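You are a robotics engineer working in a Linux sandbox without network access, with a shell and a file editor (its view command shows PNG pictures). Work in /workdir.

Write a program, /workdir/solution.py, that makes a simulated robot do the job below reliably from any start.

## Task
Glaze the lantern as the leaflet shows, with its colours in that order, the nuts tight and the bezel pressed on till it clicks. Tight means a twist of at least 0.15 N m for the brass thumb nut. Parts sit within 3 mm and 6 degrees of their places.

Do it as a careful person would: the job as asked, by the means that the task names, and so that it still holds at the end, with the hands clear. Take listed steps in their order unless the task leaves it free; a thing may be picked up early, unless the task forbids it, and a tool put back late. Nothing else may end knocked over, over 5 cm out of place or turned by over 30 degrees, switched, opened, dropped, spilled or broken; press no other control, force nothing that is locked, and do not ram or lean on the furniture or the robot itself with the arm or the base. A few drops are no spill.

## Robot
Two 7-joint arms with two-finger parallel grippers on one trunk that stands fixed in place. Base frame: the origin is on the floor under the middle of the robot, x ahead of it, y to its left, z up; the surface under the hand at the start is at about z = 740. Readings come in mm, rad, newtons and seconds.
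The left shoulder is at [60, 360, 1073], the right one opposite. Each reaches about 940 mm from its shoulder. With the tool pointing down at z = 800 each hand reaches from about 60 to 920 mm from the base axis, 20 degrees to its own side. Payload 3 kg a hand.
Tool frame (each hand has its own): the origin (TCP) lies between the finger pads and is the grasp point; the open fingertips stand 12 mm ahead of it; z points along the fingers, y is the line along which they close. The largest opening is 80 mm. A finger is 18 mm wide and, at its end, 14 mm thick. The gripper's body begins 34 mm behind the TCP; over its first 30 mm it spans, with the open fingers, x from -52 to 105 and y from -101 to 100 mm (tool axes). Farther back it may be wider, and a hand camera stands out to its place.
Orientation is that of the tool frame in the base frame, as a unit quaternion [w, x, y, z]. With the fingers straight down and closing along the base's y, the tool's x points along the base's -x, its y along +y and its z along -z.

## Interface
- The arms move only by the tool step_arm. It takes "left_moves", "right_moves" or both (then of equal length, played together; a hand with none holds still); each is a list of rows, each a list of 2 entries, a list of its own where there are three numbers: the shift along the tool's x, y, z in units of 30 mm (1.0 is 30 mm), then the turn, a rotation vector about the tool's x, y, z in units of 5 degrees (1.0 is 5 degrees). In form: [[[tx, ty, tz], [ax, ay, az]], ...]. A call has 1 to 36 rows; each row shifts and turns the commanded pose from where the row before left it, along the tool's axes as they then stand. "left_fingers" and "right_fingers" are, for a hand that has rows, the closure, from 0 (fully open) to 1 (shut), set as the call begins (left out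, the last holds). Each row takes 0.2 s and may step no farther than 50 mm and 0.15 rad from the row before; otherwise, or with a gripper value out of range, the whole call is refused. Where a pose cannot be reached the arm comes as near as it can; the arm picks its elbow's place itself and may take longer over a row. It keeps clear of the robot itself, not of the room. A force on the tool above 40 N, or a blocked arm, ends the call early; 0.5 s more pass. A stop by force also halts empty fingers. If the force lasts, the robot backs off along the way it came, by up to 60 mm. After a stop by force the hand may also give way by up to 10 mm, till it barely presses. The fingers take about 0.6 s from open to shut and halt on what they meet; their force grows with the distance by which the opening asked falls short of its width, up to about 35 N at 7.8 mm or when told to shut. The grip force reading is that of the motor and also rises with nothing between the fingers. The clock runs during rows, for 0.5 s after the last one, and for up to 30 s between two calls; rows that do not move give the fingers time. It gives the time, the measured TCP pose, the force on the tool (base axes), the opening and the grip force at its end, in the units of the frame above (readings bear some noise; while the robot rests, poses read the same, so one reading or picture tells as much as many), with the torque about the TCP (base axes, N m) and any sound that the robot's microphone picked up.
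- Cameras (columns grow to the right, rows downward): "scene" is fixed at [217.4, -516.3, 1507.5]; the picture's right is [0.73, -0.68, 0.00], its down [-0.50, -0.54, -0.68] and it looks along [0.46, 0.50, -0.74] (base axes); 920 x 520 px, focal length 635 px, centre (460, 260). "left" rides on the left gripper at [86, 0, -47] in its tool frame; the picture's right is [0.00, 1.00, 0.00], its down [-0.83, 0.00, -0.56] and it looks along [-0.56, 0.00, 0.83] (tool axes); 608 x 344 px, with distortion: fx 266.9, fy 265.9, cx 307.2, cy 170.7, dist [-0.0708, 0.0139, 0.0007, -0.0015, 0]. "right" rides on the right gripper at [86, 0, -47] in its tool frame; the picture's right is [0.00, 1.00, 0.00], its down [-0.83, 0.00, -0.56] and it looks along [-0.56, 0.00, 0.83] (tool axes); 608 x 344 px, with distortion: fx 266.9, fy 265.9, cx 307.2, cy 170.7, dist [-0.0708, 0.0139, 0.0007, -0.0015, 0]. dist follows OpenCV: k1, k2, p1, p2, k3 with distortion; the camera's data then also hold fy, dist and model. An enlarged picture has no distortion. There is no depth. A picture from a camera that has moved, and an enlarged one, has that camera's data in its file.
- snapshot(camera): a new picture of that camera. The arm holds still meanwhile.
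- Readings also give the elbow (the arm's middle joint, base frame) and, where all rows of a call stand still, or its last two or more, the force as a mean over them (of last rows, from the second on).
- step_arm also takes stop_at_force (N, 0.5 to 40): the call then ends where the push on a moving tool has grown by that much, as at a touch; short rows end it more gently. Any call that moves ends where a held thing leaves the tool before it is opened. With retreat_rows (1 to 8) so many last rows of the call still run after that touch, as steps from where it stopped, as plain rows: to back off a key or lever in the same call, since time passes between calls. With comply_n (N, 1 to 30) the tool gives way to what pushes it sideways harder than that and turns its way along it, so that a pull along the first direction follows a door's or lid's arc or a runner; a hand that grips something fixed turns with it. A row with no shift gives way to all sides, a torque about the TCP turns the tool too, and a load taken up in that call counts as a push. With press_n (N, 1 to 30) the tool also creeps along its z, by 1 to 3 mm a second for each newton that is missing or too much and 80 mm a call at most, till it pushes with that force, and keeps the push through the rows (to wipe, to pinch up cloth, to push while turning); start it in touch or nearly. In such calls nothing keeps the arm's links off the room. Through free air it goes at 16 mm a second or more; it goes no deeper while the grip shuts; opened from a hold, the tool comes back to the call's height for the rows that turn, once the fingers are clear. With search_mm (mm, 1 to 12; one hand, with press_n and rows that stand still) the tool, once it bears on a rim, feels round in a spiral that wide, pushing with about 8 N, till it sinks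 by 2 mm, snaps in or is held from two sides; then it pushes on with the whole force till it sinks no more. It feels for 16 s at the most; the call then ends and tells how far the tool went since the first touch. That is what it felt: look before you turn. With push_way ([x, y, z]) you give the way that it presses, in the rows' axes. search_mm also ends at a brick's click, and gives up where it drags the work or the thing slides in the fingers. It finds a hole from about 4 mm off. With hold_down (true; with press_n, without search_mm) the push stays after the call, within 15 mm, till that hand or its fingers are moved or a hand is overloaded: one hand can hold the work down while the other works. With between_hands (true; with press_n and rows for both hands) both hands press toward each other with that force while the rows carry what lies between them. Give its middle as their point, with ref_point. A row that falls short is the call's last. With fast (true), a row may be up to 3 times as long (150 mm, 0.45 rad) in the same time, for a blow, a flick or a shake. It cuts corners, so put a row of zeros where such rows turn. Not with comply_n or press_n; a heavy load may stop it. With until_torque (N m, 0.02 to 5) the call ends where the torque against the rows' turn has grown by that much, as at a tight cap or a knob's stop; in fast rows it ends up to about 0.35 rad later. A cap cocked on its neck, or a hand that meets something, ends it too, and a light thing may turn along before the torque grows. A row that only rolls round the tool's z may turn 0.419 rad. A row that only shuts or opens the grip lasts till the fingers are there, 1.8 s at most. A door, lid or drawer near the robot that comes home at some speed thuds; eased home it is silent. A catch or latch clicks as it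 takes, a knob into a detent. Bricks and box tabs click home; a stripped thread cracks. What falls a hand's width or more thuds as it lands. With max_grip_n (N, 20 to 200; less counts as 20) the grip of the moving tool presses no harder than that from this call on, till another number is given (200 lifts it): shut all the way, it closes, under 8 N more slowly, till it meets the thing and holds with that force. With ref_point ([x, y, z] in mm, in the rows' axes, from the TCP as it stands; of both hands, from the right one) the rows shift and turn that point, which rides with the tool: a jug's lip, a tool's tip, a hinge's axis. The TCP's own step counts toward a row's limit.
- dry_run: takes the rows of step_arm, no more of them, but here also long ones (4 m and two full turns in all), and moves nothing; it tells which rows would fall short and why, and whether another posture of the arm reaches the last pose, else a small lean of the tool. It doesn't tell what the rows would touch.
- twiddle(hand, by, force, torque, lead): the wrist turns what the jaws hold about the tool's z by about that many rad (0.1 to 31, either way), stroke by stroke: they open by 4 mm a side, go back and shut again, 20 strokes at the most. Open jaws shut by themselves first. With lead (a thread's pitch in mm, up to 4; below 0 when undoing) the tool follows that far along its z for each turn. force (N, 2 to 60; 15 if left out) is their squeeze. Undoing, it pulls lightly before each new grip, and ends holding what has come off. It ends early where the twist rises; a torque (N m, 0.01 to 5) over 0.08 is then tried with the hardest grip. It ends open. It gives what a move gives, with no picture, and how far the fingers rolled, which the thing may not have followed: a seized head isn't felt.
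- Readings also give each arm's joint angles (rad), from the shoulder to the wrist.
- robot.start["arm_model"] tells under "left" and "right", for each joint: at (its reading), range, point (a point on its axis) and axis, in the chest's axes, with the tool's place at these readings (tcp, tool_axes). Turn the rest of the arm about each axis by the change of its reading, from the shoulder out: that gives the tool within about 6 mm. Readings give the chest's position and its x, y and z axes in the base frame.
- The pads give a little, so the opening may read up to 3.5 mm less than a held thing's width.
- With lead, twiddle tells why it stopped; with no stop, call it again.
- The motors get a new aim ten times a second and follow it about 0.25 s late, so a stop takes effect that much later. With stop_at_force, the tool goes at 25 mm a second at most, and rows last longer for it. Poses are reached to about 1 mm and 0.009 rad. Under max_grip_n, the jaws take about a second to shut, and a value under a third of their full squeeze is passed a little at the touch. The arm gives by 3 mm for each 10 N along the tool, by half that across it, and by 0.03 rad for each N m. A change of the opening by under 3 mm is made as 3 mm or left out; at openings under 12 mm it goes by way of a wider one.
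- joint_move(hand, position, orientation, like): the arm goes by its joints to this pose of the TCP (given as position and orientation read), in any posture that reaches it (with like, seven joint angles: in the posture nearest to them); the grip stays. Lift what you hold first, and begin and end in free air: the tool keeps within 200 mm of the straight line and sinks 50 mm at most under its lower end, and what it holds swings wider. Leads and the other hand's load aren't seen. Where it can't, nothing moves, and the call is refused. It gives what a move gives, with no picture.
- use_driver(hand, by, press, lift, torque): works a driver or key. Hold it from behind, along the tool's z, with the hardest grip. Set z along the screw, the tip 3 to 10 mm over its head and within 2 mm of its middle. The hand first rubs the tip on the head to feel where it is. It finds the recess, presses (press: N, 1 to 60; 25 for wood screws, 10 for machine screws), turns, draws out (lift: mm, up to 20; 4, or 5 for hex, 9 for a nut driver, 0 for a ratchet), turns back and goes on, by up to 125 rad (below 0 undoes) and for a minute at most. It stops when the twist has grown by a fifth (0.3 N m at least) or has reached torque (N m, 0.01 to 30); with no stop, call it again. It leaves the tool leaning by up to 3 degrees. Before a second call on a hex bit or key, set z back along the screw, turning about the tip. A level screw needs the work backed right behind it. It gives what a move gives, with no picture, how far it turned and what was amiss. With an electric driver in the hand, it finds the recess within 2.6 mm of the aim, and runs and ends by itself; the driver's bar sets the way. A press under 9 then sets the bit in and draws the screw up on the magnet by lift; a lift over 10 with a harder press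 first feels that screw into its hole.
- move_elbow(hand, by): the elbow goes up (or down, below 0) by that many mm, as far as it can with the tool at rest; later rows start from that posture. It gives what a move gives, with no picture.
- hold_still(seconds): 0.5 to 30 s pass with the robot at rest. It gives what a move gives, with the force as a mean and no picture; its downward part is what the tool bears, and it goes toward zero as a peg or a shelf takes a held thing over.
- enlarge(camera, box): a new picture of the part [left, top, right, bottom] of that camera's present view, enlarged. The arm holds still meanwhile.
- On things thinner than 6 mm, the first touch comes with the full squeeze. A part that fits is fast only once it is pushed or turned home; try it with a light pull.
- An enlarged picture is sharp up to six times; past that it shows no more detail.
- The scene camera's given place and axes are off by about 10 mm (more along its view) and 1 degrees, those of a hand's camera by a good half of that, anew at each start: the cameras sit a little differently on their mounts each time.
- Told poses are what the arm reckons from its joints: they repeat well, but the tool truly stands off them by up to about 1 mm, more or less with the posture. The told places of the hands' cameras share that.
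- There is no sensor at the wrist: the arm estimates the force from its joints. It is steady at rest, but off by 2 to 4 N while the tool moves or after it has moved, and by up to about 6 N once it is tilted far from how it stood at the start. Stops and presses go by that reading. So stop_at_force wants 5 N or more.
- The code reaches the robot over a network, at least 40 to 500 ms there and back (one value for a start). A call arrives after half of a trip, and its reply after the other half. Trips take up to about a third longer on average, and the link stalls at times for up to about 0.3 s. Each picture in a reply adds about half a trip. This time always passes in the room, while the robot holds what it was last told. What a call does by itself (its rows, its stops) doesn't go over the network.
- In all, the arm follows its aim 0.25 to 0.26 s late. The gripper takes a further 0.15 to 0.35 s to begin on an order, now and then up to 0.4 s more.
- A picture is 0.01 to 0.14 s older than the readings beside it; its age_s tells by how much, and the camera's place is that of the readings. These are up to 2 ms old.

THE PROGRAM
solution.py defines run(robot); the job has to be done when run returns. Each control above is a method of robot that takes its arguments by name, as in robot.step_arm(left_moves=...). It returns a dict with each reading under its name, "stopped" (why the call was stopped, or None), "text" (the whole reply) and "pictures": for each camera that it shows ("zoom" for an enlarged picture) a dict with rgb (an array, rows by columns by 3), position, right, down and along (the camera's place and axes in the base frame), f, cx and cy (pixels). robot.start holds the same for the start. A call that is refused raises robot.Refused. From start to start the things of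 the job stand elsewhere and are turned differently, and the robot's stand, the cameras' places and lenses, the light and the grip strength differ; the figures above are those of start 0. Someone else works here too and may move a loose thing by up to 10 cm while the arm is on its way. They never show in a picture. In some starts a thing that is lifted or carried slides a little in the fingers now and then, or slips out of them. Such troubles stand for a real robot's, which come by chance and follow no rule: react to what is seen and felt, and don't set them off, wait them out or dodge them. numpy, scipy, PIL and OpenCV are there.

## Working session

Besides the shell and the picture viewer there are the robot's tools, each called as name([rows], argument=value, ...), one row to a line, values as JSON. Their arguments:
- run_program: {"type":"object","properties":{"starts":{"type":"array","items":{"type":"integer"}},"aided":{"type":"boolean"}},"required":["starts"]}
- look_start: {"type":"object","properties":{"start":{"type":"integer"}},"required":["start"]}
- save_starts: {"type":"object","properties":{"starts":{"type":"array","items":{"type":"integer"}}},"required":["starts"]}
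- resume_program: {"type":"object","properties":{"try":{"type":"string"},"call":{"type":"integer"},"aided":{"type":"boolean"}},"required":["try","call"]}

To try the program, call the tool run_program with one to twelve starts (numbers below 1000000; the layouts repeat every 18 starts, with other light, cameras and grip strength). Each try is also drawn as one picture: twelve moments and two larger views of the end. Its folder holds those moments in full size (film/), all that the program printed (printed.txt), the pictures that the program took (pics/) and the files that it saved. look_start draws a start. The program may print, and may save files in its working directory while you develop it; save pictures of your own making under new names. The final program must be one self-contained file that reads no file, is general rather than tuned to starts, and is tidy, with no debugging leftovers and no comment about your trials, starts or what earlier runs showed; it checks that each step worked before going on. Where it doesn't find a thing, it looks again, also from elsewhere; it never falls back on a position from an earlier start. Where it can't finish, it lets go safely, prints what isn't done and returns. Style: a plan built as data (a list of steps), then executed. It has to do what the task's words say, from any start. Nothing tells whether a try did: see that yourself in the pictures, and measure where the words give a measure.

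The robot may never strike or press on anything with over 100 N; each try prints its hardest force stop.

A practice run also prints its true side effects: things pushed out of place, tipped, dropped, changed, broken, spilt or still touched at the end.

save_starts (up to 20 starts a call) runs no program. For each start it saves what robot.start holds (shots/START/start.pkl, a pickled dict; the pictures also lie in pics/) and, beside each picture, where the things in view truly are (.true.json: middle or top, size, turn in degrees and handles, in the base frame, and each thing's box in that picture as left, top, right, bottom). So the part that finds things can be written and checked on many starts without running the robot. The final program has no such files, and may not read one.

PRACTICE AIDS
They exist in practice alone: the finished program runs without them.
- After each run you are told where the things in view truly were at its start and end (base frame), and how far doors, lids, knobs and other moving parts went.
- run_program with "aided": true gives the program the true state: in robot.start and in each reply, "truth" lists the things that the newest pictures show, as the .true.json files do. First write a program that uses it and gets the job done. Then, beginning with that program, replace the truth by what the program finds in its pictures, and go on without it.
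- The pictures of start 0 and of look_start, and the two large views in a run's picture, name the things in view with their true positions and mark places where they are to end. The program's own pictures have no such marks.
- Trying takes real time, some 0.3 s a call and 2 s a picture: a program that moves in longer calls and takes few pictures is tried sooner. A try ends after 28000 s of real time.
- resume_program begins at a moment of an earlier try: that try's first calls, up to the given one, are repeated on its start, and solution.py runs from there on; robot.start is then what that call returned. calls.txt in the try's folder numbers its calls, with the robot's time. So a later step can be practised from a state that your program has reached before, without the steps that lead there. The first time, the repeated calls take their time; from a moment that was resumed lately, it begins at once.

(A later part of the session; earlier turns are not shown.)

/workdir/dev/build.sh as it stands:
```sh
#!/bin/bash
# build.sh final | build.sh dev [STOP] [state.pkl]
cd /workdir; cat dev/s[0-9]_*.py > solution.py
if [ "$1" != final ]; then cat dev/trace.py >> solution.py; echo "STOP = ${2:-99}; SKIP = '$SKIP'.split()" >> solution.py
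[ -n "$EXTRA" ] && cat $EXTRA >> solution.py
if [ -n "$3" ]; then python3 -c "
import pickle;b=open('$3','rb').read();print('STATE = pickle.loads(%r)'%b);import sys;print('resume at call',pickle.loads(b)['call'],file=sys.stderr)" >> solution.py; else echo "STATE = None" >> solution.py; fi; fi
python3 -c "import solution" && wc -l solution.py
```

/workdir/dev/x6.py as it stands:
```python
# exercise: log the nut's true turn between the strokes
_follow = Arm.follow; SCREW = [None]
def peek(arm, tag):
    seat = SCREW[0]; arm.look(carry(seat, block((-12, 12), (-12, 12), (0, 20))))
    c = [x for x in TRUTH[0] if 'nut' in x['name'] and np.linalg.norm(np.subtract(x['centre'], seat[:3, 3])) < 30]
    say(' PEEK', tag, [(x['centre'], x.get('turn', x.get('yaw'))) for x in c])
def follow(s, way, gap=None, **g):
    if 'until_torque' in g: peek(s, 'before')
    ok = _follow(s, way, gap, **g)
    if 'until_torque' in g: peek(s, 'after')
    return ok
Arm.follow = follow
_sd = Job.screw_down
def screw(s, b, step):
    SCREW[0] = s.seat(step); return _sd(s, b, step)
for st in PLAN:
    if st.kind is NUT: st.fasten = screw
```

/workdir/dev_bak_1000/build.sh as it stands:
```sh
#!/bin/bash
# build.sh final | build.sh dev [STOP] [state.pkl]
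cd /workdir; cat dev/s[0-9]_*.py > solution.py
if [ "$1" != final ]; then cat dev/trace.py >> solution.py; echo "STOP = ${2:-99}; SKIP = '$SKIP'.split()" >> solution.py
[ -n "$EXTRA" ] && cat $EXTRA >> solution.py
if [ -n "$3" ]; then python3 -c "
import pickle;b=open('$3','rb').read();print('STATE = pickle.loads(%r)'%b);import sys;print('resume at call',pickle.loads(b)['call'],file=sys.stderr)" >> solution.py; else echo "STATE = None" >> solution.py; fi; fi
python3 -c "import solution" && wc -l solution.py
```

```bash
cd /workdir && cat dev/s6_job.py
```

```text
# ---------------------------------------------------------------- the job

BOARD_GUESS = 760
FARTHEST_STUD, LONGEST_PULL = 862, 42
TOUCH, SNAP_FORCES = 9, (30, 36)
TIGHT, JAMMED = .24, .42
FREE_TURNS, MOST_TURNS = 5.9, 11
ATTEMPTS = 8
NUDGES = ((0, 0), (0, 0), (0, 1.3), (0, -1.3), (1.1, 0), (-1.1, 0), (0, 2.6), (0, -2.6))

# Views of the frame: turn from the arm's bearing, tilt, distance, and how far aside the camera aims.
FRAME_VIEWS = ((-50, 0, 260, 60), (20, 15, 300, -110), (95, -5, 260, 70), (165, -15, 250, -40))

# Turns from the arm's bearing for the views of a search, for further ones, and for those from close by.
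SEARCH_TURNS, FURTHER_TURNS, CLOSE_TURNS = (-40, 10, 60), (-15, 100), (150, 45, -60)

# Spots on the board, in its axes, where a toppled thing may be laid aside.
SPOTS = block((-50, -10, 30), (-290, -220, -150, 150, 220, 290), (0,))


class Lost(Trouble):
    """A thing is not where it was thought to be."""


class Stuck(Trouble):
    """A thing keeps catching over its seat."""


class HemmedIn(Trouble):
    """No grasp brings a thing to its seat."""


class Job:
    def __init__(self, robot):
        self.arms = self.left, self.right = Arm(robot, "left"), Arm(robot, "right")
        self.scene, self.frame, self.board, self.level = [], None, None, BOARD_GUESS
        self.held = self.taken_from = None
        self.failures = Trouble, robot.Refused

    def all_of(self, kind, fitted=False):
        return [thing for thing in self.scene if thing.kind is kind and thing.fitted == fitted]

    def other(self, arm):
        return self.left if arm is self.right else self.right

    # Getting about

    def way_to(self, arm, start, end, load=None):
        """Poses that take the hand, and the load that it holds, over everything."""
        carried = [carry(self.held, np.vstack(load.kind.bodies))] if load else []
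        depth = max(-(np.vstack([arm_points(80)] + carried) @ tool[2, :3]).min() for tool in (start, end))
        top = max((thing.corners()[:, 2].max() for thing in self.scene if thing not in (load, self.board)),
                  default=self.level + 200)
        return arm.route(start, end, top + depth + 15) + [end]

    def travel(self, arm, tool, gap=None, carrying=None):
        if distance(arm.aim, tool) < 2.5 and angle_between(arm.aim, tool) < 1:
            return
        for _ in range(2):
            arrived = arm.follow(self.way_to(arm, arm.aim, tool, carrying and carrying.thing), gap)
            arm.lift_elbow()
            arm.settle()
            if carrying:
                self.check_grip(carrying)
            if arrived:
                return
        raise Trouble(f"the {arm.side} arm did not get through")

    def park(self, arm):
        self.travel(arm, attitude(0, 0, (600, 560 * arm.outward, self.level + 270)))

    def look_from(self, arm, target, yaw, tilt, away, points=None):
        """Takes the hand to where it sees the target, as nearly as it can, and takes a picture."""
        tool = arm.viewpoint(target, yaw, tilt, away)
        tool = raised(tool, Obstacles(self.scene).lift(carry(raised(tool, -25), hand_points(80))))
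        self.travel(arm, arm.within_reach(tool, EASY_STRETCH), 0)
        return arm.look(points)

    def look_round(self, site, turns, away, points=None):
        """Pictures of the site from several sides, taken by the nearer hand."""
        arm = min(self.arms, key=lambda each: np.linalg.norm(site - each.shoulder))
        self.park(self.other(arm))
        return [self.look_from(arm, site, arm.bearing(site) - arm.outward * turn, 0, away, points) for turn in turns]

    # Finding things

    def find_frame(self):
        for arm, x, y in ((self.right, 600, -100), (self.left, 600, 150), (self.right, 500, -350)):
            self.park(self.other(arm))
            self.travel(arm, attitude(0, 0, (x, y, self.level + 360)), 0)
            view = arm.look()
            for frame in guesses(view, FRAME, self.level, tiles((400, -600), (1000, 600)))[:3]:
                fit([(view, frame)], at_rest(frame), [])
                if support([view], frame, []) > SEEN:
                    frame.fitted = True
                    return frame
        raise Trouble("the lantern's frame was not found")

    def calibrate(self):
        """Looks at the frame from all sides and at the fingers, to learn where it and the two cameras truly are."""
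        middle, views, pads = carry(self.frame.pose, (0, 0, 70)), [], []
        beliefs = at_rest(self.frame, 20, 5, 15)
        for arm in (self.right, self.left):
            self.park(self.other(arm))
            beliefs |= as_is(arm.mount, MOUNT_SPREAD)
            for turn, tilt, away, aside in FRAME_VIEWS:
                yaw = arm.bearing(middle) - arm.outward * turn
                target = middle + polar(aside, yaw + 90)
                views.append(self.look_from(arm, target, yaw, tilt, away, self.frame.corners()))
                beliefs |= as_is(views[-1].slack, SLACK_SPREAD)
                if tilt > 0:
                    view = arm.look(carry(arm.pose, SHUT_PADS.rims[0][0]), 35)
                    view.fingers = []
                    pads.append((view, Thing(SHUT_PADS, arm.pose)))
        sightings = [(view, self.frame) for view in views]
        fit(sightings, beliefs, [], 22, (5, 5, 4, 3))
        fit(sightings + pads, beliefs, [], 4, (3, 2, 1.2, 1))
        turn_to_match(views, self.frame, STUD_SET, self.scene)
        self.level = self.frame.pose[2, 3]

    def missing(self):
        counts = {kind: count - sum(thing.kind is kind for thing in self.scene) for kind, count in PARTS.items()}
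        return {kind: count for kind, count in counts.items() if count}

    def search(self, sites, reach):
        """Looks at the sites, from more sides if need be, till all missing things are found; returns those found."""
        views, found = [], []
        for turns in (SEARCH_TURNS, FURTHER_TURNS):
            if not self.missing():
                break
            searched = []
            for site in sites:
                views += self.look_round(site, turns, 340)
                places = [(x, y) for x, y in tiles(site - reach, site + reach) if x < self.board.pose[0, 3] + 150]
                searched += [(view, places) for view in views[-2:]]
            for kind in self.missing():
                for height, tilt in kind.rests:
                    if kind in self.missing():
                        leads = [guesses(view, kind, self.level + height, places, tilt) for view, places in searched]
                        things = recognise(views, leads, self.missing()[kind], self.scene)
                        self.scene += things
                        found += things
        for thing in found:
            thing.home = thing.pose[:3, 3]
            if thing.kind is ROOF:
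                turn_to_match(views, thing, HOLE_SET, self.scene)
            if thing.kind in STANDS and slant(thing.pose) < 10:
                self.scene.append(Thing(STANDS[thing.kind], thing.pose))
        return found

    def halves(self):
        return [self.board.pose[:3, 3] + (-50, y, 20) for y in (200, -200)]

    def survey(self):
        self.frame = self.find_frame()
        self.board = Thing(SURROUNDINGS, pose(self.frame.pose[:3, 3]))
        self.scene += [self.frame, self.board]
        self.calibrate()
        self.board.pose = pose(self.frame.pose[:3, 3], (0, 0, wrap(heading(self.frame.pose), 60)))
        self.search(self.halves(), 220)

    def draw_near(self):
        """Where a stud is too far off for a hand to turn its nut, slides the frame a little by the opposite post."""
        def reach(angle):
            foot = carry(self.frame.pose, polar(POST_RING, angle))
            return min(((np.hypot(*(foot - arm.shoulder)[:2]), arm) for arm in self.arms), key=lambda entry: entry[0])

        angle = max(STUDS, key=lambda each: reach(each)[0])
        away, arm = reach(angle)
        if away < FARTHEST_STUD:
            return
        post = self.frame.pose @ spin(angle + 180) @ pose((POST_RING - 2, 0, POST_TOP - 28))
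        tool = min((post @ attitude(yaw) for yaw in (90, -90)), key=arm.strain)
        self.park(self.other(arm))
        self.travel(arm, raised(tool, 65), 40)
        if arm.feel(tool, 6, TOUCH + 3):
            arm.shut_on(25)
            arm.follow(arm.line(arm.aim, shifted(arm.aim, post[:3, 0] * LONGEST_PULL), 3))
            self.frame.pose = shifted(self.frame.pose, (arm.pose - tool)[:3, 3] * (1, 1, 0))
            arm.open_to(40)
        arm.move(raised(arm.aim, 65), 15)
        self.calibrate()

    def find_plate(self, kind, sites):
        """Looks at one site after the other for a plate that may lie in any way, and measures it from close by."""
        for site in sites:
            views = self.look_round(site, SEARCH_TURNS, 340)
            for thing in sweep(views, kind, site + (0, 0, 25), (200, 220, 60), self.scene)[:1]:
                around = thing.middle() + block((-45, 45), (-45, 45), (-10, 30))
                if find_lie(self.look_round(thing.middle(), CLOSE_TURNS, 230, around), thing, self.scene):
                    self.scene.append(thing)
                    return

    def find_again(self, lost):
        """Looks for a thing that was moved or has fallen, first near by and then all over the board."""
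        self.scene.remove(lost)
        near_by = [np.array([*lost.middle()[:2], self.level + 20])]
        if lost.kind in PLATES:
            self.find_plate(lost.kind, near_by + self.halves())
            return
        for thing in self.search(near_by, 160) + self.search(self.halves(), 220):
            if thing.kind is lost.kind:
                thing.home = lost.home
            if thing.kind.rests is TOPPLES:
                away = 170 + 2 * thing.kind.middle()[2]
                find_posture(self.look_round(thing.middle(), CLOSE_TURNS, away, thing.corners()), thing, self.scene)

    def inspect(self, arm, thing, base, belief, starts):
        """Measures the thing and what it is fitted on with both cameras; tells how well the thing shows."""
        watcher, before = self.other(arm), base.pose
        points = np.vstack([thing.corners(), base.corners()])
        facing = wrap(heading(thing.pose) * watcher.outward + 67, 180) - 67
        yaw = watcher.outward * (np.clip(facing, -95, -40) if thing.kind in PLATES else -60)
        target = carry(self.frame.pose, (0, 0, 130))
        try:
            side = self.look_from(watcher, target, yaw, 34, 400, points)
        except Trouble:
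            side = self.look_from(watcher, target, -100 * watcher.outward, 34, 480, points)
        side.fingers += [*arm.fingers(), Thing(HAND, arm.pose)]
        views = [arm.look(points), side]
        measure(views, thing, base, belief, starts, self.scene)
        for each in self.scene:
            if each.fitted and each not in (thing, base):
                each.pose = base.pose @ inverse(before) @ each.pose
        return support(views, thing, self.scene)

    def inspect_held(self, transfer, base):
        """Measures how the thing sits in the fingers; it may have slid down and swung about the line between them."""
        arm, thing, hold = transfer.arm, transfer.thing, transfer.hold
        thing.pose, tool = arm.pose @ self.held, inverse(self.held)
        grip = pose(carry(tool, (0, 0, 5)), (0, 0, heading(tool)))
        starts = [thing.pose @ grip @ pose((0, 0, -abs(swing)), (0, swing, 0)) @ inverse(grip) for swing in hold.swings]
        self.inspect(arm, thing, base, as_is(thing, (2.5, 1, 6, hold.sway / 3, hold.sway, 1.5), grip), starts)
        self.held = inverse(arm.pose) @ thing.pose

    # Choosing what to do

    def seat(self, step):
        return self.all_of(step.on, True)[0].pose @ step.seat

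    def to_seat(self, things, step, later):
        """The best transfer of one of the things for the step, or None. Of the last two, both must reach a seat."""
        def best(for_step, among, without=None):
            scene = [thing for thing in self.scene if thing is not without]
            return best_transfer(self.arms, among, self.seat(for_step), for_step.entry, scene)

        if len(things) != 2:
            return best(step, things)
        last = next(each for each in later if each.kind is step.kind)
        pairs = [(best(step, [one]), best(last, [other], one)) for one, other in (things, things[::-1])]
        return min(pairs, key=lambda pair: sum(each.cost if each else 1000 for each in pair))[0]

    def ways_out(self, thing, step):
        """Transfers for a thing that lies awkwardly: a plate goes to its seat, a round thing home, or either aside."""
        obstacles = Obstacles([other for other in self.scene if other is not thing])
        ways_on = partial(ways_in, seat=self.seat(step), entry=step.entry) if thing.kind in PLATES else ways_home

        def cost(way_up):
            return next((way.cost for way in ways_on(self.arms, replace(thing, pose=way_up), obstacles)), np.inf)

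        thing.pose = min(thing.ways_up(), key=cost)
        yield from itertools.islice(ways_on(self.arms, thing, obstacles), 20)
        if thing.tilt() == 90:
            spots = [spot for spot in carry(self.board.pose, SPOTS) if np.linalg.norm(spot - thing.middle()) > 30]
            yield from itertools.islice(ways_aside(self.arms, thing, obstacles, spots, ways_on), 20)

    def rescue(self, things, step):
        """The easiest way out for one of the things that the arm can follow, or None."""
        for thing in things:
            for transfer in self.ways_out(thing, step):
                arm, first, last = transfer.arm, transfer.pick_pose(), transfer.place_pose(self.seat(step))
                self.park(self.other(arm))
                if arm.could_follow(self.way_to(arm, arm.aim, first) + self.way_to(arm, first, last)):
                    return transfer
        return None

    def choose(self, step, later):
        """A transfer for the step. What has toppled is seen to first."""
        if not self.all_of(step.kind):
            self.search(self.halves(), 220)
        if not self.all_of(step.kind) and step.kind in PLATES:
            self.find_plate(step.kind, self.halves())
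        toppled = [thing for thing in self.all_of(step.kind) if thing.tilt()]
        upright = [thing for thing in self.all_of(step.kind) if not thing.tilt()]
        transfer = self.rescue(toppled, step)
        if upright and not transfer:
            transfer = self.to_seat(upright, step, later) or self.rescue(filter(Thing.astray, upright), step)
        if not transfer:
            raise HemmedIn(f"no {step.kind.name} was found that can be brought to its seat")
        return transfer

    # Handling one thing

    def check_grip(self, transfer):
        if not transfer.hold.fits(transfer.arm.gap):
            if self.held is not None:
                transfer.thing.pose = transfer.arm.pose @ self.held
            raise Lost(f"the {transfer.thing.kind.name} is not in the fingers")

    def pick(self, transfer):
        arm, thing, hold = transfer.arm, transfer.thing, transfer.hold
        beyond_middle = (thing.pose - self.frame.pose)[1, 3] * arm.outward < 60
        if beyond_middle or distance(self.other(arm).aim, self.frame.pose) < 330:
            self.park(self.other(arm))
        self.travel(arm, raised(transfer.pick_pose(), 70), hold.width + 2 * hold.play)
        expected, view = thing.pose, arm.look(thing.corners(), 30)
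        fit([(view, thing)], at_rest(thing, 2, 2), self.scene, 5)
        if support([view], thing, self.scene) < SEEN or distance(expected, thing.pose) > 5:
            raise Lost(f"the {thing.kind.name} is not where it was")
        tool = transfer.pick_pose()
        arm.move(raised(tool, 22))
        if not any(arm.feel(raised(tool, -hold.sink), 5, TOUCH + 3) or distance(arm.pose, tool) < 3 for _ in range(2)):
            raise Lost(f"something is in the way to the {thing.kind.name}")
        if hold.sink:
            arm.ease_off()
        arm.shut_on(hold.width)
        self.check_grip(transfer)
        self.held = inverse(arm.pose) @ thing.pose @ spin(transfer.picking.turn)
        self.held[1, 3] -= carry(self.held, thing.kind.middle())[1]
        self.taken_from = arm.pose @ self.held
        lifted = arm.move(raised(arm.aim, 20), 7)
        self.check_grip(transfer)
        if not lifted:
            raise Lost(f"what the fingers hold is not a loose {thing.kind.name}")

    def insert(self, transfer, step):
        """Holds the thing over its seat, measures both, and lowers it. If it catches, it is lifted and tried anew."""
        arm, thing, hold = transfer.arm, transfer.thing, transfer.hold
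        base, hand = self.all_of(step.on, True)[0], hand_points(hold.width + hold.release)
        obstacles = Obstacles([each for each in self.scene if each is not thing])
        clear = max(step.entry, transfer.placing.lift)

        def seated(nudge=(0, 0)):
            return self.seat(step) @ pose((*nudge, 0)) @ spin(transfer.placing.turn) @ inverse(self.held)

        self.travel(arm, raised(seated(), clear + 14), carrying=transfer)
        for nudge in NUDGES:
            for _ in range(3):
                self.check_grip(transfer)
                before = seated()
                self.inspect_held(transfer, base)
                if np.hypot(*(before - seated())[:2, 3]) < 2.5:
                    break
                arm.move(raised(seated(), clear + 14))
            tool = seated(nudge)
            rest = step.perch + obstacles.lift(carry(raised(tool, step.perch), hand))
            end = rest if rest > step.perch else rest - 2
            arm.move(raised(tool, clear + 4))
            mouth = raised(tool, max(clear - 6, end))
            arm.follow(arm.line(arm.aim, mouth, 2) + arm.line(mouth, raised(tool, end), 5), stop_at_force=TOUCH)
            self.check_grip(transfer)
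            down = arm.pose[2, 3] - tool[2, 3] < max(step.perch + step.slack, rest + 2.5)
            if down and (not step.fasten or step.fasten(self, transfer, step)):
                return
            arm.move(raised(arm.aim, tool[2, 3] + clear + 14 - arm.aim[2, 3]), 8)
            arm.move(raised(seated(), clear + 14))
        raise Stuck(f"the {thing.kind.name} does not go in")

    def set_down(self, transfer, place):
        """Lowers the thing onto the board till it touches."""
        arm, tool = transfer.arm, place @ inverse(self.held)
        self.park(self.other(arm))
        self.travel(arm, raised(tool, 25), carrying=transfer)
        arm.feel(raised(tool, -1), 3, TOUCH)
        arm.ease_off()
        transfer.thing.pose = place

    def let_go(self, transfer):
        arm = transfer.arm
        arm.open_to(max(arm.gap, transfer.hold.width + transfer.hold.release))
        self.held = None
        over = raised(arm.aim, 24)
        arm.follow(arm.line(arm.aim, over, 8) + arm.line(over, arm.within_reach(raised(over, 50))))

    def confirm(self, transfer, step):
        """Looks, from more sides if need be, whether the thing is fitted; tells whether it is near its seat at all."""
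        arm, thing, base = transfer.arm, transfer.thing, self.all_of(step.on, True)[0]
        for turn in (None, -40, 40):
            if turn:
                self.look_from(arm, thing.middle(), arm.bearing(thing.middle()) + turn, 0, 220)
            thing.pose = self.seat(step) @ spin(transfer.placing.turn)
            shown = self.inspect(arm, thing, base, at_rest(thing, .7, .5, 4), [thing.pose])
            if shown > step.share and distance(thing.pose, self.seat(step)) < step.tolerance:
                thing.fitted = True
                return True
        if step.fasten:
            raise Trouble(f"the {thing.kind.name} is not seen in its place")
        return shown > step.share

    def carry_out(self, transfer, step):
        """Picks the thing up and brings it where it is to go. If that fails, it is put back, or at least let go."""
        try:
            self.pick(transfer)
            if transfer.goal is None:
                self.insert(transfer, step)
            else:
                self.set_down(transfer, transfer.goal)
        except self.failures as trouble:
            if self.held is not None and not isinstance(trouble, Lost):
                self.set_down(transfer, self.taken_from)
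            raise
        finally:
            self.let_go(transfer)

    def do(self, step, later):
        for _ in range(ATTEMPTS):
            transfer = self.choose(step, later)
            thing = transfer.thing
            try:
                self.carry_out(transfer, step)
                at_seat = transfer.goal is None
            except (Lost, Stuck):
                at_seat = not step.fasten and np.hypot(*(thing.pose - self.seat(step))[:2, 3]) < 30
            if not (at_seat and self.confirm(transfer, step)):
                self.find_again(thing)
            if thing.fitted:
                return
        raise Trouble(f"the {step.kind.name} could not be fitted")

    def work_off(self, to_do):
        """Does the steps and strikes them off. A pane that is hemmed in waits till the others are out of its way."""
        put_off = []
        while to_do:
            step, later = to_do[0], to_do[1:]
            try:
                self.do(step, later)
                to_do.pop(0)
            except HemmedIn:
                panes = sum(each.kind in PANES for each in later)
                if step.kind not in PANES or not panes or step in put_off:
                    raise
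                put_off.append(step)
                to_do.insert(panes, to_do.pop(0))

    # Fastening

    def screw_down(self, transfer, step):
        """Turns the nut, stroke by stroke, till it keeps stopping the hand; tells whether it took the thread."""
        arm, hold, stroke, seat = transfer.arm, transfer.hold, transfer.placing.stroke, self.seat(step)
        gripped, axis = arm.pose, carry(arm.pose, self.held[:3, 3] * (1, 0, 1))[:2]
        if not arm.follow(arc(raised(gripped, -1.5), axis, arm.aim, stroke, 6)):
            return False
        axis, turned, stops = pivot(gripped, arm.pose), stroke, []
        if not arm.holds_fast():
            return False
        self.held, level = None, seat[2, 3] + NUT_GRIP - hold.tip - transfer.picking.lift
        while turned < MOST_TURNS * 360:
            start = pose((*axis, level), (0, 0, heading(seat) + transfer.placing.turn)) @ transfer.grasp
            arm.open_to(hold.width + hold.release)
            arm.follow(arc(start, axis, arm.aim, 0, 22), fast=True)
            arm.settle()
            arm.shut_on(hold.width)
            if not hold.fits(arm.gap):
                raise Trouble("the fingers miss the nut on its stud")
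            gripped, limit = arm.pose, TIGHT if turned > FREE_TURNS * 360 else JAMMED
            free = arm.follow(arc(start, axis, arm.aim, stroke, ROW_TURN), until_torque=limit)
            turned += (heading(gripped) - heading(arm.pose) + 20) % 360 - 20
            if free:
                axis = pivot(gripped, arm.pose)
            stops.append(not free)
            if sum(stops[-5:]) == 4:
                return True
        raise Trouble("the nut does not get tight")

    def press_home(self, transfer, step):
        """Presses the bezel down and eases off again; tells whether it clicked."""
        arm = transfer.arm
        for force in SNAP_FORCES:
            arm.feel(raised(arm.aim, -34), 1, force)
            clicked = arm.heard_click()
            arm.follow(arm.line(arm.aim, raised(arm.pose, 1), 8))
            if clicked or arm.heard_click():
                return True
        return False


# ---------------------------------------------------------------- the plan

@dataclass(eq=False)
class Step:
    """Fit a thing of this kind at this seat on another, and fasten it if a way to do so is given.

    Entry and perch tell how far over its seat it meets the lantern and comes to rest. It counts as lowered within
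    slack of there, and as fitted where a share of its outline then shows within tolerance of its seat.
    """
    kind: Kind
    on: Kind
    seat: np.ndarray
    entry: float
    perch: float = 0
    slack: float = 4
    share: float = SEEN
    tolerance: float = 3
    fasten: object = None


def in_face(kind, angle, height):
    seat = pose(polar(FACE_RING, angle, height), (0, 0, angle))
    return Step(kind, FRAME, seat, POST_TOP - height, slack=8, share=1.5 * SEEN)


def on_stud(angle):
    seat = pose(polar(POST_RING, angle, ROOF_TOP))
    return Step(NUT, FRAME, seat, STUD_TIP - ROOF_TOP, NUT_PERCH, slack=2.5, fasten=Job.screw_down)


PLAN = [
    Step(CANDLE, FRAME, pose((0, 0, FLOOR)), CUP_RIM - FLOOR, slack=6.5),
    Step(CHIMNEY, FRAME, pose((0, 0, FLOOR)), 91),
    in_face(ORANGE_PANE, 180, FLOOR),
    in_face(GREEN_PANE, 240, FLOOR),
    in_face(BLUE_PANE, 300, FLOOR),
    in_face(ORANGE_PANE, 0, FLOOR),
    in_face(GREEN_PANE, 60, FLOOR),
    in_face(BLUE_PANE, 120, FLOOR),
    *(in_face(FRIEZE, angle, PANE_TOP) for angle in (0, 60, 300, 120, 240, 180)),
    Step(ROOF, FRAME, pose((0, 0, POST_TOP)), STUD_TIP - POST_TOP),
    *(on_stud(angle) for angle in STUDS),
    Step(ROUNDEL, ROOF, pose((0, 0, 36)), 3, tolerance=1.9),
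    Step(BEZEL, ROOF, pose((0, 0, 24.4)), 15.4, 1.5, fasten=Job.press_home),
]


def run(robot):
    job, to_do = Job(robot), list(PLAN)
    try:
        job.survey()
        job.draw_near()
        job.work_off(to_do)
        print("The lantern is glazed.")
    except job.failures as trouble:
        print(f"Stopped: {trouble}. Not fitted: {', '.join(step.kind.name for step in to_do)}.")
    for arm in job.arms:
        try:
            job.park(arm)
        except job.failures as trouble:
            print(f"The {arm.side} hand is not parked: {trouble}.")
```

```bash
cd /workdir && cat dev/s4_arm.py && cat dev/trace.py
```

```text
# ---------------------------------------------------------------- the arms

FINGERTIP = 12.3
EASY_STRETCH, FULL_STRETCH = 692, 713
SWIVEL = .55
ROW_SHIFT, ROW_TURN, ROWS_A_CALL = 45, 8, 36


def skin(xs, ys, zs, step=5):
    """Points on the faces of a box."""
    axes = [np.linspace(low, high, int(np.ceil(abs(high - low) / step)) + 1) for low, high in (xs, ys, zs)]
    points = block(*axes)
    return points[np.any([np.isin(points[:, i], ends) for i, ends in enumerate((xs, ys, zs))], axis=0)]


def hand_body():
    body = skin((-19, 19), (-101, 101), (-110, -34))
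    body[:, 0] *= 1 + (-34 - body[:, 2]) / 110
    return np.vstack([body[body[:, 2] > -110], skin((-52, -30), (-16, 16), (-81, -45)),
                      skin((76, 112), (-12, 12), (-83, -49)), lathe((44, -110), (44, -140), (50, -170), corners=48)])


def finger_skin():
    points = skin((-9, 9), (0, 14.5), (-34, FINGERTIP), 4)
    points[:, 1] *= np.interp(points[:, 2], (-22, -5), (1.7, 1))
    return points


HAND_BODY, FINGER_SKIN = hand_body(), finger_skin()


def hand_points(gap):
    one = FINGER_SKIN + (0, gap / 2, 0)
    return np.vstack([HAND_BODY, one, one * (1, -1, 1)])


def arm_points(gap):
    """The hand and the room that the wrist may take up behind it, which matters where the hand is steeply tilted."""
    return np.vstack([hand_points(gap), lathe((100, -160), (143, -207), corners=60)])


def arc(start, centre, now, last, row):
    """Poses on the clockwise arc from the start round an upright axis, from the pose now to the last angle."""
    axis, first = pose((*centre, 0)), wrap(heading(start) - heading(now))
    angles = np.linspace(first, last, int(abs(last - first) / row) + 2)[1:]
    return [axis @ spin(-angle) @ inverse(axis) @ start for angle in angles]


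def pivot(*tools):
    """Where an upright axis stands that lies midway between the fingers at both tool poses."""
    return np.linalg.solve([tool[:2, 1] for tool in tools], [tool[:2, 1] @ tool[:2, 3] for tool in tools])


class Arm:
    def __init__(self, robot, side):
        self.robot, self.side = robot, side
        self.outward = 1 if side == "left" else -1
        self.shoulder = np.add(robot.start["arm_model"][side]["point"][0], robot.start["chest position"])
        self.read(robot.start)
        self.aim = self.pose
        self.lens = robot.start["pictures"][side]
        self.eye, self.mount = inverse(self.pose) @ camera_pose(self.lens), Offset()

    def read(self, reply):
        w, x, y, z = reply[self.side + "_orientation"]
        self.pose = pose(reply[self.side + "_position"], Rotation.from_quat([x, y, z, w]).as_rotvec(degrees=True))
        self.gap = reply[self.side + "_finger_gap"]
        self.reply = reply

    def fingers(self):
        return [Thing(FINGER, self.pose @ spin(side) @ pose((0, self.gap / 2, 0))) for side in (0, 180)]

    def look(self, points=None, margin=12):
        """A picture of all that the camera sees, or a closer one of the points."""
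        size = np.array(self.lens["rgb"].shape[1::-1])
        low, high = np.zeros(2), size
        if points is not None:
            local = carry(inverse(self.pose @ self.eye @ self.mount.pose), points)
            flat = np.clip(local[:, :2] / np.maximum(local[:, 2:], 15), -1.3, 1.3)
            flat *= 1 + self.lens["dist"][0] * (flat ** 2).sum(1, keepdims=True)
            pixels = flat * self.lens["f"] + (self.lens["cx"], self.lens["cy"])
            half = size / 2 * np.clip(max((np.ptp(pixels, axis=0) + 2 * margin) / size), 1 / 5, 1)
            middle = np.clip((pixels.min(0) + pixels.max(0)) / 2, half, size - half)
            low, high = middle - half, middle + half
        reply = self.robot.enlarge(camera=self.side, box=np.rint([*low, *high]).astype(int).tolist())
        return View(reply["pictures"]["zoom"], self.mount, self.fingers())

    def viewpoint(self, target, yaw, tilt, away):
        """The tool pose at which the camera looks at the target from so far away."""
        tool = attitude(yaw, tilt)
        return shifted(tool, target - carry(tool @ self.eye, (0, 0, away)))

    def bearing(self, place):
        x, y, _ = place - self.shoulder
        return np.degrees(np.arctan2(y, x))

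    def stretch(self, tool):
        """How far the wrist is from the shoulder at this tool pose."""
        x, y, z = (tool[:3, 3] - self.shoulder) @ tool[:3, :3]
        return np.hypot(np.hypot(x, y) - 88, z - 207)

    def easy_yaw(self, tool):
        return self.bearing(tool[:3, 3]) - 45 * self.outward

    def twist(self, tool):
        """How far the last joint is from the middle of its range at this tool pose."""
        return wrap(heading(tool) - self.easy_yaw(tool))

    def strain(self, tool):
        """What a pose costs the arm; infinite where it is out of reach."""
        stretch, twist = self.stretch(tool), abs(self.twist(tool))
        if stretch > FULL_STRETCH or twist > 150:
            return np.inf
        return .5 * max(0, stretch - EASY_STRETCH) + .015 * twist + .1 * max(0, twist - 120)

    def within_reach(self, tool, stretch=FULL_STRETCH):
        while self.stretch(tool) > stretch:
            tool = shifted(tool, polar(-3, self.bearing(tool[:3, 3])))
        return tool

    def line(self, start, end, step=ROW_SHIFT):
        """Poses along a straight line, with the wrist turning the way round that its last joint allows."""
        yaw0, yaw1 = (self.easy_yaw(tool) + self.twist(tool) for tool in (start, end))
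        first = spin(-yaw0) @ pose(turn=turn_of(start))
        lean = turn_of(inverse(first) @ spin(-yaw1) @ end)
        rows = np.ceil(max(1e-6, distance(start, end) / step, (np.linalg.norm(lean) + abs(yaw1 - yaw0)) / ROW_TURN))
        return [pose((1 - t) * start[:3, 3] + t * end[:3, 3], (0, 0, (1 - t) * yaw0 + t * yaw1))
                @ first @ pose(turn=t * lean) for t in np.arange(1, rows + 1) / rows]

    def route(self, start, end, height):
        """Up to the given height, across and down again."""
        over_start, over_end = (raised(tool, max(0, height - tool[2, 3])) for tool in (start, end))
        across = [self.within_reach(tool) for tool in self.line(over_start, over_end, ROW_SHIFT - 8)]
        way = [start]
        for tool in [over_start] + across + [end]:
            if not np.allclose(tool, way[-1]):
                way += self.line(way[-1], tool)
        return way[1:]

    def rows(self, way):
        steps = [inverse(a) @ b for a, b in zip([self.aim] + way, way)]
        return {self.side + "_moves": [[(step[:3, 3] / 30).tolist(), (turn_of(step) / 5).tolist()] for step in steps]}

    def could_follow(self, way):
        """Whether the arm can follow the way, lean to and fro at its end, and stand upright again."""
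        last, stride = way[-1], len(way) // (ROWS_A_CALL - 3) + 1
        way = way[::-stride][::-1] + [last @ pose(turn=(0, lean, 0)) for lean in (8, -8)]
        way.append(self.within_reach(attitude(heading(last), 0, last[:3, 3] + (0, 0, 60)), EASY_STRETCH))
        try:
            return "every row is in reach" in self.robot.dry_run(**self.rows(way))["text"]
        except self.robot.Refused:
            return False

    def follow(self, way, gap=None, **guards):
        """Runs along the poses and tells whether the hand got to the last one."""
        if gap is not None:
            guards[self.side + "_fingers"] = float(np.clip(1 - gap / 80, 0, 1))
        for first in range(0, len(way), ROWS_A_CALL):
            part = way[first:first + ROWS_A_CALL]
            self.read(self.robot.step_arm(**self.rows(part), **guards))
            self.aim = self.pose if self.reply["stopped"] else part[-1]
            if self.reply["stopped"] or max(distance(self.pose, part[-1]), angle_between(self.pose, part[-1])) > 6:
                return False
        return True

    def move(self, tool, step=ROW_SHIFT):
        """Moves the hand through free air; tells whether it got there."""
        arrived = self.follow(self.line(self.aim, tool, step))
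        self.settle()
        return arrived

    def feel(self, tool, step, force):
        """Moves the hand till it touches something; tells whether the way was free."""
        return self.follow(self.line(self.aim, tool, step), stop_at_force=force)

    def ease_off(self):
        """Ends a push downward, so that the fingers can open or shut without scraping."""
        self.follow([raised(self.pose, .3)])

    def settle(self):
        """Rows count from the last aim, which a stop leaves unknown; in free air the reading tells where it is."""
        off = inverse(self.aim) @ self.pose
        share = np.clip(distance(self.aim, self.pose) / 1.5, .3, 1)
        self.aim = self.aim @ pose(share * off[:3, 3], share * turn_of(off))

    def lift_elbow(self):
        """Left to itself the elbow sinks, till a joint comes to its end."""
        if abs(self.reply[self.side + "_joint angles"][2]) > SWIVEL:
            self.read(self.robot.move_elbow(hand=self.side, by=150))

    def open_to(self, gap):
        for _ in range(3):
            self.follow([self.aim], gap)
            if self.gap > gap - 2.5:
                return

    def shut_on(self, width):
        """Shuts the fingers, and gives them more time while they have not come to the width."""
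        for _ in range(3):
            self.follow([self.aim], 0)
            if self.gap < width + 1:
                return

    def holds_fast(self):
        """Tries what the fingers hold with a light pull."""
        before = self.pose
        self.follow(self.line(self.aim, raised(before, 4), 3))
        return (self.pose - before)[2, 3] < 2

    def heard_click(self):
        return any(line.startswith("heard") and ("snap" in line or "click" in line)
                   for line in self.reply["text"].splitlines())


# ======== development tracing
import sys, time, pickle, os, traceback
T0 = time.time(); LOG = None; JOB = None; NPIC = [0]; CALLS = [0]; TRUTH = [[]]; LASTT = [0]
def say(*a): print(f'{LASTT[0]:4.0f}', *a, file=LOG, flush=True)
def six(T): return np.r_[T[:3, 3], turn_of(T)]
def fmt(v, n=1): return '[' + ' '.join(f'{x:.{n}f}' for x in np.ravel(v)) + ']'
class Spy:
    def __init__(s, r): s.r = r; s.start = r.start; s.Refused = r.Refused
    def __getattr__(s, name):
        def call(**kw):
            r = getattr(s.r, name)(**kw); CALLS[0] += 1; LASTT[0] = r.get('t', LASTT[0]); LASTTEXT[0] = r['text']
            if name == 'enlarge': TRUTH[0] = r.get('truth') or []
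            h = [l for l in r['text'].split('\n') if l.startswith('heard')]
            if h: say('   HEARD', h)
            return r
        return call
def wrapm(cls, name):
    def deco(f):
        old = getattr(cls, name); setattr(cls, name, lambda s, *a, **k: f(old, s, *a, **k))
    return deco
@wrapm(Arm, 'follow')
def _(old, s, way, gap=None, **g):
    ok = old(s, way, gap, **g); r = s.reply; s.torque = np.array(r[s.side + '_wrist_torque']); e = six(inverse(way[-1]) @ s.pose)
    tag = 'F' if 'stop_at_force' in g else 'T' if 'until_torque' in g else 'g' if gap is not None and len(way) == 1 else 'm'
    say(f'   .{tag}', s.side[0], len(way), 'ok' if ok else 'NO', fmt(s.pose[:3, 3]), f'y{heading(s.pose):.0f}', 'e', fmt(s.pose[:3, 3] - way[-1][:3, 3]), f'{np.linalg.norm(e[3:]):.1f}', 'F', fmt(r[s.side + '_wrist_force'], 0), f'Tz {s.torque[2]:.2f} Tt {-s.torque @ s.pose[:3, 2]:.2f} gap {s.gap}', 'j', fmt(r[s.side + '_joint angles'][:3]), (r['stopped'] or '')[:90].replace('stopped in ', ''))
    return ok
@wrapm(Arm, 'look')
def _(old, s, *a, **k):
    real = s.robot.enlarge; got = {}
    class Once:
        def enlarge(_, **kw): got.update(real(**kw)); return got
    keep, s.robot = s.robot, Once(); v = old(s, *a, **k); s.robot = keep
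    NPIC[0] += 1; v.n = NPIC[0]; pic = dict(got['pictures']['zoom']); rgb = pic.pop('rgb')
    cv2.imwrite(f'v{v.n:03d}.png', rgb[:, :, ::-1])
    pic.update(side=s.side, tool=s.pose, gap=s.gap, mount=s.mount.pose, truth=TRUTH[0], scene=dump_scene(JOB), other=(JOB.other(s).pose, JOB.other(s).gap))
    pickle.dump(pic, open(f'v{v.n:03d}.pkl', 'wb')); return v
def dump_scene(j): return [(t.kind.name, t.pose.copy(), t.fitted, t.home) for t in j.scene]
NAMES = {'candle': 'battery candle', 'chimney': 'glass chimney', 'frieze': 'leaded frieze', 'roof': 'lantern roof', 'roundel': 'red glass roundel'}
def vs_truth(t, truth=None):
    n = NAMES.get(t.kind.name, t.kind.name.replace(' ', ' lantern ')); c = [x for x in truth or TRUTH[0] if x['name'] == n]
    if not c: return ''
    mid = carry(t.pose, [0, 0, {'candle': 45, 'chimney': 47.3, 'frieze': 15, 'roof': 19, 'roundel': 2.1}.get(t.kind.name, t.kind.middle()[2])])
    x = min(c, key=lambda x: np.linalg.norm(x['centre'] - mid)); return 'true-est ' + fmt(x['centre'] - mid) + (f" tilt {x['tilt']}" if x.get('tilt') else '')
_support = support
def support(views, thing, scene, *a):
    s = _support(views, thing, scene, *a)
    TRIES.append(s)
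    if hasattr(views[0], 'n') and not QUIET[0]: say('   sup', thing.kind.name, [v.n for v in views], f'{s:.2f}')
    return s
QUIET = [0]
_recognise = recognise
def recognise(views, *a):
    QUIET[0] = 1; found = _recognise(views, *a); QUIET[0] = 0
    say(' found', found and found[0].kind.name, f'wall {time.time() - T0:.0f}', *[fmt(t.pose[:2, 3] - JOB.frame.pose[:2, 3], 0) + f'{wrap(heading(t.pose), t.kind.symmetry or 1):.0f}/{sorted(contrast(v, t, JOB.scene) for v in views)[-2]:.2f}/{_support(views, t, JOB.scene):.2f}' for t in found]); return found
@wrapm(Job, 'calibrate')
def _(old, s):
    old(s); say('CAL', fmt(six(s.frame.pose), 2), 'L', fmt(six(s.left.mount.pose), 2), 'R', fmt(six(s.right.mount.pose), 2))
def tl(t): return np.degrees(np.arctan2(-t[2, 0], -t[2, 2]))
@wrapm(Job, 'choose')
def _(old, s, step, later):
    b = old(s, step, later)
    if b.goal is not None: say(f'== {len(PLAN) - len(later) - 1} turn {step.kind.name} {b.arm.side} cost {b.cost:.0f} w{b.hold.width:.0f} tilt {b.thing.tilt()} -> {slant(b.goal):.0f} hand y{heading(b.pick_pose()):.0f} t{tl(b.pick_pose()):.0f} -> y{heading(b.goal @ b.grasp):.0f} t{tl(b.goal @ b.grasp):.0f} to', fmt((b.goal - s.frame.pose)[:2, 3], 0), f'call {CALLS[0]}'); return b
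    say(f'== {len(PLAN) - len(later) - 1} {step.kind.name} {heading(step.seat):.0f} {b.arm.side} cost {b.cost:.0f} w{b.hold.width} tilt {tl(b.grasp):.0f} drop {b.placing.lift:.1f} stroke {b.placing.stroke} from', fmt((b.thing.pose - s.frame.pose)[:2, 3], 0), f'call {CALLS[0]} wall {time.time() - T0:.0f}'); return b
_sw = sweep
def sweep(views, kind, site, reach, scene):
    r = _sw(views, kind, site, reach, scene); say(' sweep', [v.n for v in views], len(r), r and fmt(r[0].middle() - JOB.frame.pose[:3, 3], 0)); return r
_fl = find_lie
def find_lie(views, thing, scene):
    QUIET[0] = 1; TRIES.clear(); ok = _fl(views, thing, scene); QUIET[0] = 0
    say(' LIE', thing.kind.name, ok, f'slant {slant(thing.pose):.0f} at', fmt(thing.middle() - JOB.frame.pose[:3, 3]), fmt(TRIES, 2), vs_truth(thing)); return ok
@wrapm(Job, 'rescue')
def _(old, s, things, step):
    t0 = time.time(); things = list(things); w = old(s, things, step)
    if things: say(' RESCUE', f'{time.time() - t0:.0f}s', w and w.thing.kind in PLATES and f'bite {bite(w.thing, raised(w.pick_pose(), -2.4))} lift {w.picking.lift:.1f} pick y{heading(w.pick_pose()):.0f} t{tl(w.pick_pose()):.0f} -> y{heading(w.place_pose(s.seat(step))):.0f} t{tl(w.place_pose(s.seat(step))):.0f}')
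    return w
@wrapm(Arm, 'could_follow')
def _(old, s, way):
    ok = old(s, way); say('   dry', s.side[0], ok, '' if ok else LASTTEXT[0][:200].replace('\n', ' ')); return ok
_fp = find_posture
def find_posture(views, thing, scene):
    QUIET[0] = 1; TRIES.clear(); _fp(views, thing, scene); QUIET[0] = 0; others = [o for o in scene if o is not thing]
    ev = [agreement(views, Thing(thing.kind.ends, w), others + [Thing(thing.kind, w)], 1) for w in (thing.pose, thing.flipped())] if thing.kind.ends else []
    say(' POSTURE', thing.kind.name, [v.n for v in views], 'tilt', thing.tilt(), f'yaw {heading(thing.pose):.0f} at', fmt(thing.middle() - JOB.frame.pose[:3, 3]), fmt(TRIES, 2), 'ends', fmt(ev, 0), vs_truth(thing))
TRIES = []; LASTTEXT = ['']
@wrapm(Job, 'pick')
def _(old, s, b):
    before = b.thing.pose
    try: old(s, b)
    finally: say(' pick d', fmt(six(inverse(before) @ b.thing.pose)), vs_truth(b.thing))
@wrapm(Job, 'inspect')
def _(old, s, arm, thing, base, *rest):
    a, b = thing.pose, base.pose; r = old(s, arm, thing, base, *rest)
    say(' hover' if s.held is not None else ' check', f'v{NPIC[0]} sup {r:.2f} d', fmt(six(inverse(a) @ thing.pose)), 'base d', fmt(six(inverse(b) @ base.pose)[[0, 1, 2, 5]]), 'at', fmt(np.r_[base.pose[:3, 3], heading(base.pose)]), vs_truth(thing)); return r
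@wrapm(Arm, 'lift_elbow')
def _(old, s):
    a, p = s.reply, s.pose; old(s)
    if s.reply is not a: say('   elbow', s.side[0], fmt(a[s.side + '_joint angles']), fmt(s.reply[s.side + '_joint angles']), fmt(s.pose[:3, 3] - p[:3, 3]))
@wrapm(Job, 'confirm')
def _(old, s, b, step):
    ok = old(s, b, step)
    if not b.thing.fitted: say(' CONFIRM FAIL', ok)
    return ok
@wrapm(Job, 'find_again')
def _(old, s, thing): say(' LOST' if sys.exc_info()[1] else ' LOOK', sys.exc_info()[1] or ''); old(s, thing)
@wrapm(Job, 'do')
def _(old, s, step, later):
    pickle.dump(dict(call=CALLS[0], npic=NPIC[0], done=len(PLAN) - len(later) - 1, scene=dump_scene(s), level=s.level, arms=[dict(aim=a.aim, mount=a.mount.pose, eye=a.eye, shoulder=a.shoulder, lens={k: v for k, v in a.lens.items() if k != 'rgb'}) for a in s.arms]), open(f'state{len(PLAN) - len(later) - 1:02d}.pkl', 'wb'))
    if len(PLAN) - len(later) - 1 >= STOP: raise Trouble('dev stop')
    old(s, step, later)
@wrapm(Job, '__init__')
def _(old, s, robot):
    global JOB; JOB = s; old(s, robot)
@wrapm(Job, 'survey')
def _(old, s):
    if not STATE: return old(s)
    K = {k.name: k for k in globals().values() if isinstance(k, Kind)}
    s.scene = [Thing(K[n], *rest) for n, *rest in STATE['scene']]; s.frame, s.board = s.scene[:2]; s.level = STATE['level']
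    for a, d in zip(s.arms, STATE['arms']): a.aim, a.mount.pose, a.eye, a.shoulder = d['aim'], d['mount'], d['eye'], d['shoulder']
def EXTRA(robot): pass
_run = run; FULL = list(PLAN)
def run(robot):
    global LOG; LOG = open('log.txt', 'w'); EXTRA(robot); PLAN[:] = [s for s in FULL if s.kind.name.split()[-1] not in SKIP]
    if STATE:
        robot.start = dict(robot.start); CALLS[0] = STATE['call']; NPIC[0] = STATE['npic']
        if 'left_position' not in robot.start: robot.start = robot.hold_still(seconds=.5); CALLS[0] += 1
        robot.start['arm_model'] = {s: dict(point=[[60, y, 0]]) for s, y in (('left', 360), ('right', -360))}; robot.start['chest position'] = [0, 0, 1073]
        robot.start['pictures'] = {s: dict(d['lens'], rgb=np.zeros((344, 608, 3))) for s, d in zip(('left', 'right'), STATE['arms'])}
        old = Job.do; Job.do = lambda s, step, later: old(s, step, later) if len(PLAN) - len(later) - 1 >= STATE['done'] else None
    try: _run(Spy(robot))
    except Exception: say(traceback.format_exc()); raise
    say('END', f'wall {time.time() - T0:.0f}')
```

```bash
cd /workdir && grep -n "NUT" dev/s2_kit.py dev/s5_grasp.py && SKIP="pane frieze" EXTRA=dev/x6.py dev/build.sh dev 4
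```

```text
dev/s2_kit.py:8:NUT_PERCH, NUT_GRIP = 6, 6.5
dev/s2_kit.py:144:NUT = Kind("nut", [lathe((10.8, 0), (11.3, .5), (11.3, 13.8), (9.3, 16))], BRASS,
dev/s2_kit.py:152:PARTS = {ROOF: 1, ORANGE_PANE: 2, GREEN_PANE: 2, BLUE_PANE: 2, CANDLE: 1, FRIEZE: 6, BEZEL: 1, ROUNDEL: 1, NUT: 3,
dev/s5_grasp.py:107:            if kind is NUT:
dev/s5_grasp.py:108:                return best_stroke(arm, low_grasp, raised(seat, NUT_GRIP - hold.tip), narrow, lantern)
dev/s5_grasp.py:111:        if kind is not NUT and placing_with(raised(low_grasp, hold.highest - hold.tip)).cost == np.inf:
1812 solution.py
```

```bash
cd /workdir && cat dev/s5_grasp.py | sed -n 1,135p; sed -n 140,152p dev/s2_kit.py
```

```text
# ---------------------------------------------------------------- choosing a grasp

ROOM = 1.8
STROKE_STEP, LONGEST_STROKE = 5, 150
STEEPEST, LEAST_BITE = 60, 8


class Obstacles:
    def __init__(self, things):
        self.solids = [Solid(carry(thing.pose, corners)) for thing in things for corners in thing.kind.bodies]
        self.low = np.array([solid.corners.min(0) for solid in self.solids]) - ROOM
        self.high = np.array([solid.corners.max(0) for solid in self.solids]) + ROOM
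        self.low[:, 2] = -np.inf

    def lift(self, points):
        """How far the points must rise to be clear of everything, and to stay so on their way up."""
        need = 0.0
        for i in np.flatnonzero(np.all((self.low < points.max(0)) & (self.high > points.min(0)), axis=1)):
            near = points[points[:, 2] < self.high[i, 2] - need]
            near = near[np.all((near > self.low[i]) & (near < self.high[i]), axis=1)]
            enter, leave = self.solids[i].crossing(near, np.array([0, 0, 1]), ROOM)
            need = leave[enter < np.inf].max(initial=need)
        return need


def grasp_pose(hold, yaw, tilt, shift):
    """The tool in the axes of the thing. A tilted hand holds with the lower corner of its pads."""
    on_pad = (float(np.clip(tilt / 6, -5, 5)), 0, FINGERTIP)
    return attitude(yaw, tilt, polar(shift, yaw, hold.tip)) @ inverse(pose(on_pad))


@dataclass
class Stance:
    """One of the equal turns of a thing, with what it costs the hand to hold it so."""
    cost: float = np.inf
    turn: float = 0
    lift: float = 0
    stroke: float = 0


@dataclass
class Transfer:
    """How one thing gets from where it is to its seat, or to a goal on the board."""
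    cost: float
    arm: Arm
    thing: Thing
    hold: Hold
    grasp: np.ndarray
    picking: Stance
    placing: Stance = None
    goal: np.ndarray = None

    def pick_pose(self):
        return self.thing.pose @ spin(self.picking.turn) @ self.grasp

    def place_pose(self, seat):
        if self.goal is not None:
            return self.goal @ self.grasp
        return raised(seat @ spin(self.placing.turn) @ self.grasp, self.placing.lift)


def best_stance(arm, grasp, place, symmetry, rise, hand, obstacles, allowed):
    """The cheapest way to hold a thing at the place, if the hand may stay higher by the allowed lift."""
    best = Stance()
    tools = {turn: place @ spin(turn) @ grasp for turn in range(0, 360, symmetry or 15)}
    strains = {turn: max(arm.strain(tool), arm.strain(raised(tool, rise))) for turn, tool in tools.items()}
    for turn in sorted(tools, key=strains.get):
        if strains[turn] >= best.cost:
            break
        lift = obstacles.lift(carry(tools[turn], hand))
        if lift <= allowed and strains[turn] + 2 * lift < best.cost:
            best = Stance(strains[turn] + 2 * lift, turn, lift)
    return best


def best_stroke(arm, grasp, place, hand, obstacles):
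    """The stance from which the hand can turn the thing at the place farthest clockwise."""
    best, strains = Stance(), []
    for turn in range(-180, 360, STROKE_STEP):
        tool = place @ spin(turn) @ grasp
        strain = max(arm.strain(tool), arm.strain(raised(tool, 20)))
        free = strain < np.inf and obstacles.lift(carry(tool, hand)) == 0
        strains = strains + [strain] if free else []
        for count in range(7, min(len(strains), LONGEST_STROKE // STROKE_STEP + 1) + 1):
            stroke = STROKE_STEP * (count - 1)
            cost = max(strains[-count:]) + 2000 / stroke
            if cost < best.cost:
                best = Stance(cost, turn, 0, stroke)
    return best


def best_transfer(arms, things, seat, entry, scene):
    """The easiest way to bring one of the things to the seat, or None."""
    kind, best = things[0].kind, None
    around = {thing: Obstacles([other for other in scene if other is not thing]) for thing in things}
    lantern = Obstacles([other for other in scene if other not in things])
    ways = [(.25 * abs(tilt) + .2 * abs(shift), hold, yaw, tilt, shift)
            for hold in kind.holds for yaw in hold.yaws for tilt in hold.tilts for shift in hold.shifts]
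    for (cost, hold, *way), arm in itertools.product(sorted(ways, key=lambda way: way[0]), arms):
        if best and cost >= best.cost:
            break
        wide, narrow = hand_points(hold.width + 2 * hold.play), hand_points(hold.width + hold.release)
        low_grasp = grasp_pose(hold, *way)

        def placing_with(grasp):
            if kind is NUT:
                return best_stroke(arm, low_grasp, raised(seat, NUT_GRIP - hold.tip), narrow, lantern)
            return best_stance(arm, grasp, seat, kind.symmetry, entry + 20, narrow, lantern, hold.drop)

        if kind is not NUT and placing_with(raised(low_grasp, hold.highest - hold.tip)).cost == np.inf:
            continue
        placings = {}
        for thing in things:
            picking = best_stance(arm, low_grasp, thing.pose, kind.symmetry, 100, wide, around[thing],
                                  hold.highest - hold.tip)
            if picking.cost == np.inf:
                continue
            grasp = raised(low_grasp, picking.lift)
            if picking.lift not in placings:
                placings[picking.lift] = placing_with(grasp)
            placing = placings[picking.lift]
            if cost + picking.cost + placing.cost < (best.cost if best else np.inf):
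                best = Transfer(cost + picking.cost + placing.cost, arm, thing, hold, grasp, picking, placing)
    return best


def round_grasps(thing):
    """Grasps across the axis of a round thing or, if it is short and on its side, by its ends."""
    across, middle, lying = thing.kind.holds[0], thing.kind.middle(), thing.tilt() == 90
    height = across.tip + 7 if thing.tilt() < 180 else 2 * middle[2] - across.tip - 7
    grips = [(across, (0, 0, height), turn, side) for turn in range(0, 360, 360 if lying else 30) for side in (0, 180)]
    if lying and 2 * middle[2] < across.width:
        grips += [(replace(across, width=2 * middle[2]), middle, 0, side) for side in (90, 270)]
    leans = [(0, tilt) for tilt in range(-STEEPEST, STEEPEST + 1, 10)] + [(-12, 0), (12, 0), (-12, 10), (12, 10)]
ORANGE_PANE, GREEN_PANE = plate("orange pane", 70, RED), plate("green pane", 70, GREEN)
BLUE_PANE, FRIEZE = plate("blue pane", 70, BLUE), plate("frieze", 30, WHITE, 4)
ROOF = Kind("roof", [hexagon((87.4, 0), (87.4, 3)), hexagon((56, 3), (31, 21)), lathe((25.5, 20), (25.5, 38))], MINT,
            [Hold(51, 25, 30, tuple(range(0, 120, 15)), drop=2)], HOLE_SET.rims, symmetry=120)
NUT = Kind("nut", [lathe((10.8, 0), (11.3, .5), (11.3, 13.8), (9.3, 16))], BRASS,
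           [Hold(22, 2, 5, play=6, release=5.5, sway=.6, tilts=range(0, 30, 5))], rests=TOPPLES, ends=THREAD)
ROUNDEL = Kind("roundel", [lathe((22.5, 0), (22.5, 4.3))], RED, [Hold(45, -3, 5, drop=14, sink=3)],
               rests=((18, 0), (0, 0)))
BEZEL = Kind("bezel", [lathe((29.6, 0), (29.6, 19.3))], BRASS, [Hold(59, 5, 10, drop=0, play=8)], rests=TOPPLES,
             ends=BORES)
PANES = ORANGE_PANE, GREEN_PANE, BLUE_PANE
PLATES = *PANES, FRIEZE
PARTS = {ROOF: 1, ORANGE_PANE: 2, GREEN_PANE: 2, BLUE_PANE: 2, CANDLE: 1, FRIEZE: 6, BEZEL: 1, ROUNDEL: 1, NUT: 3,
```

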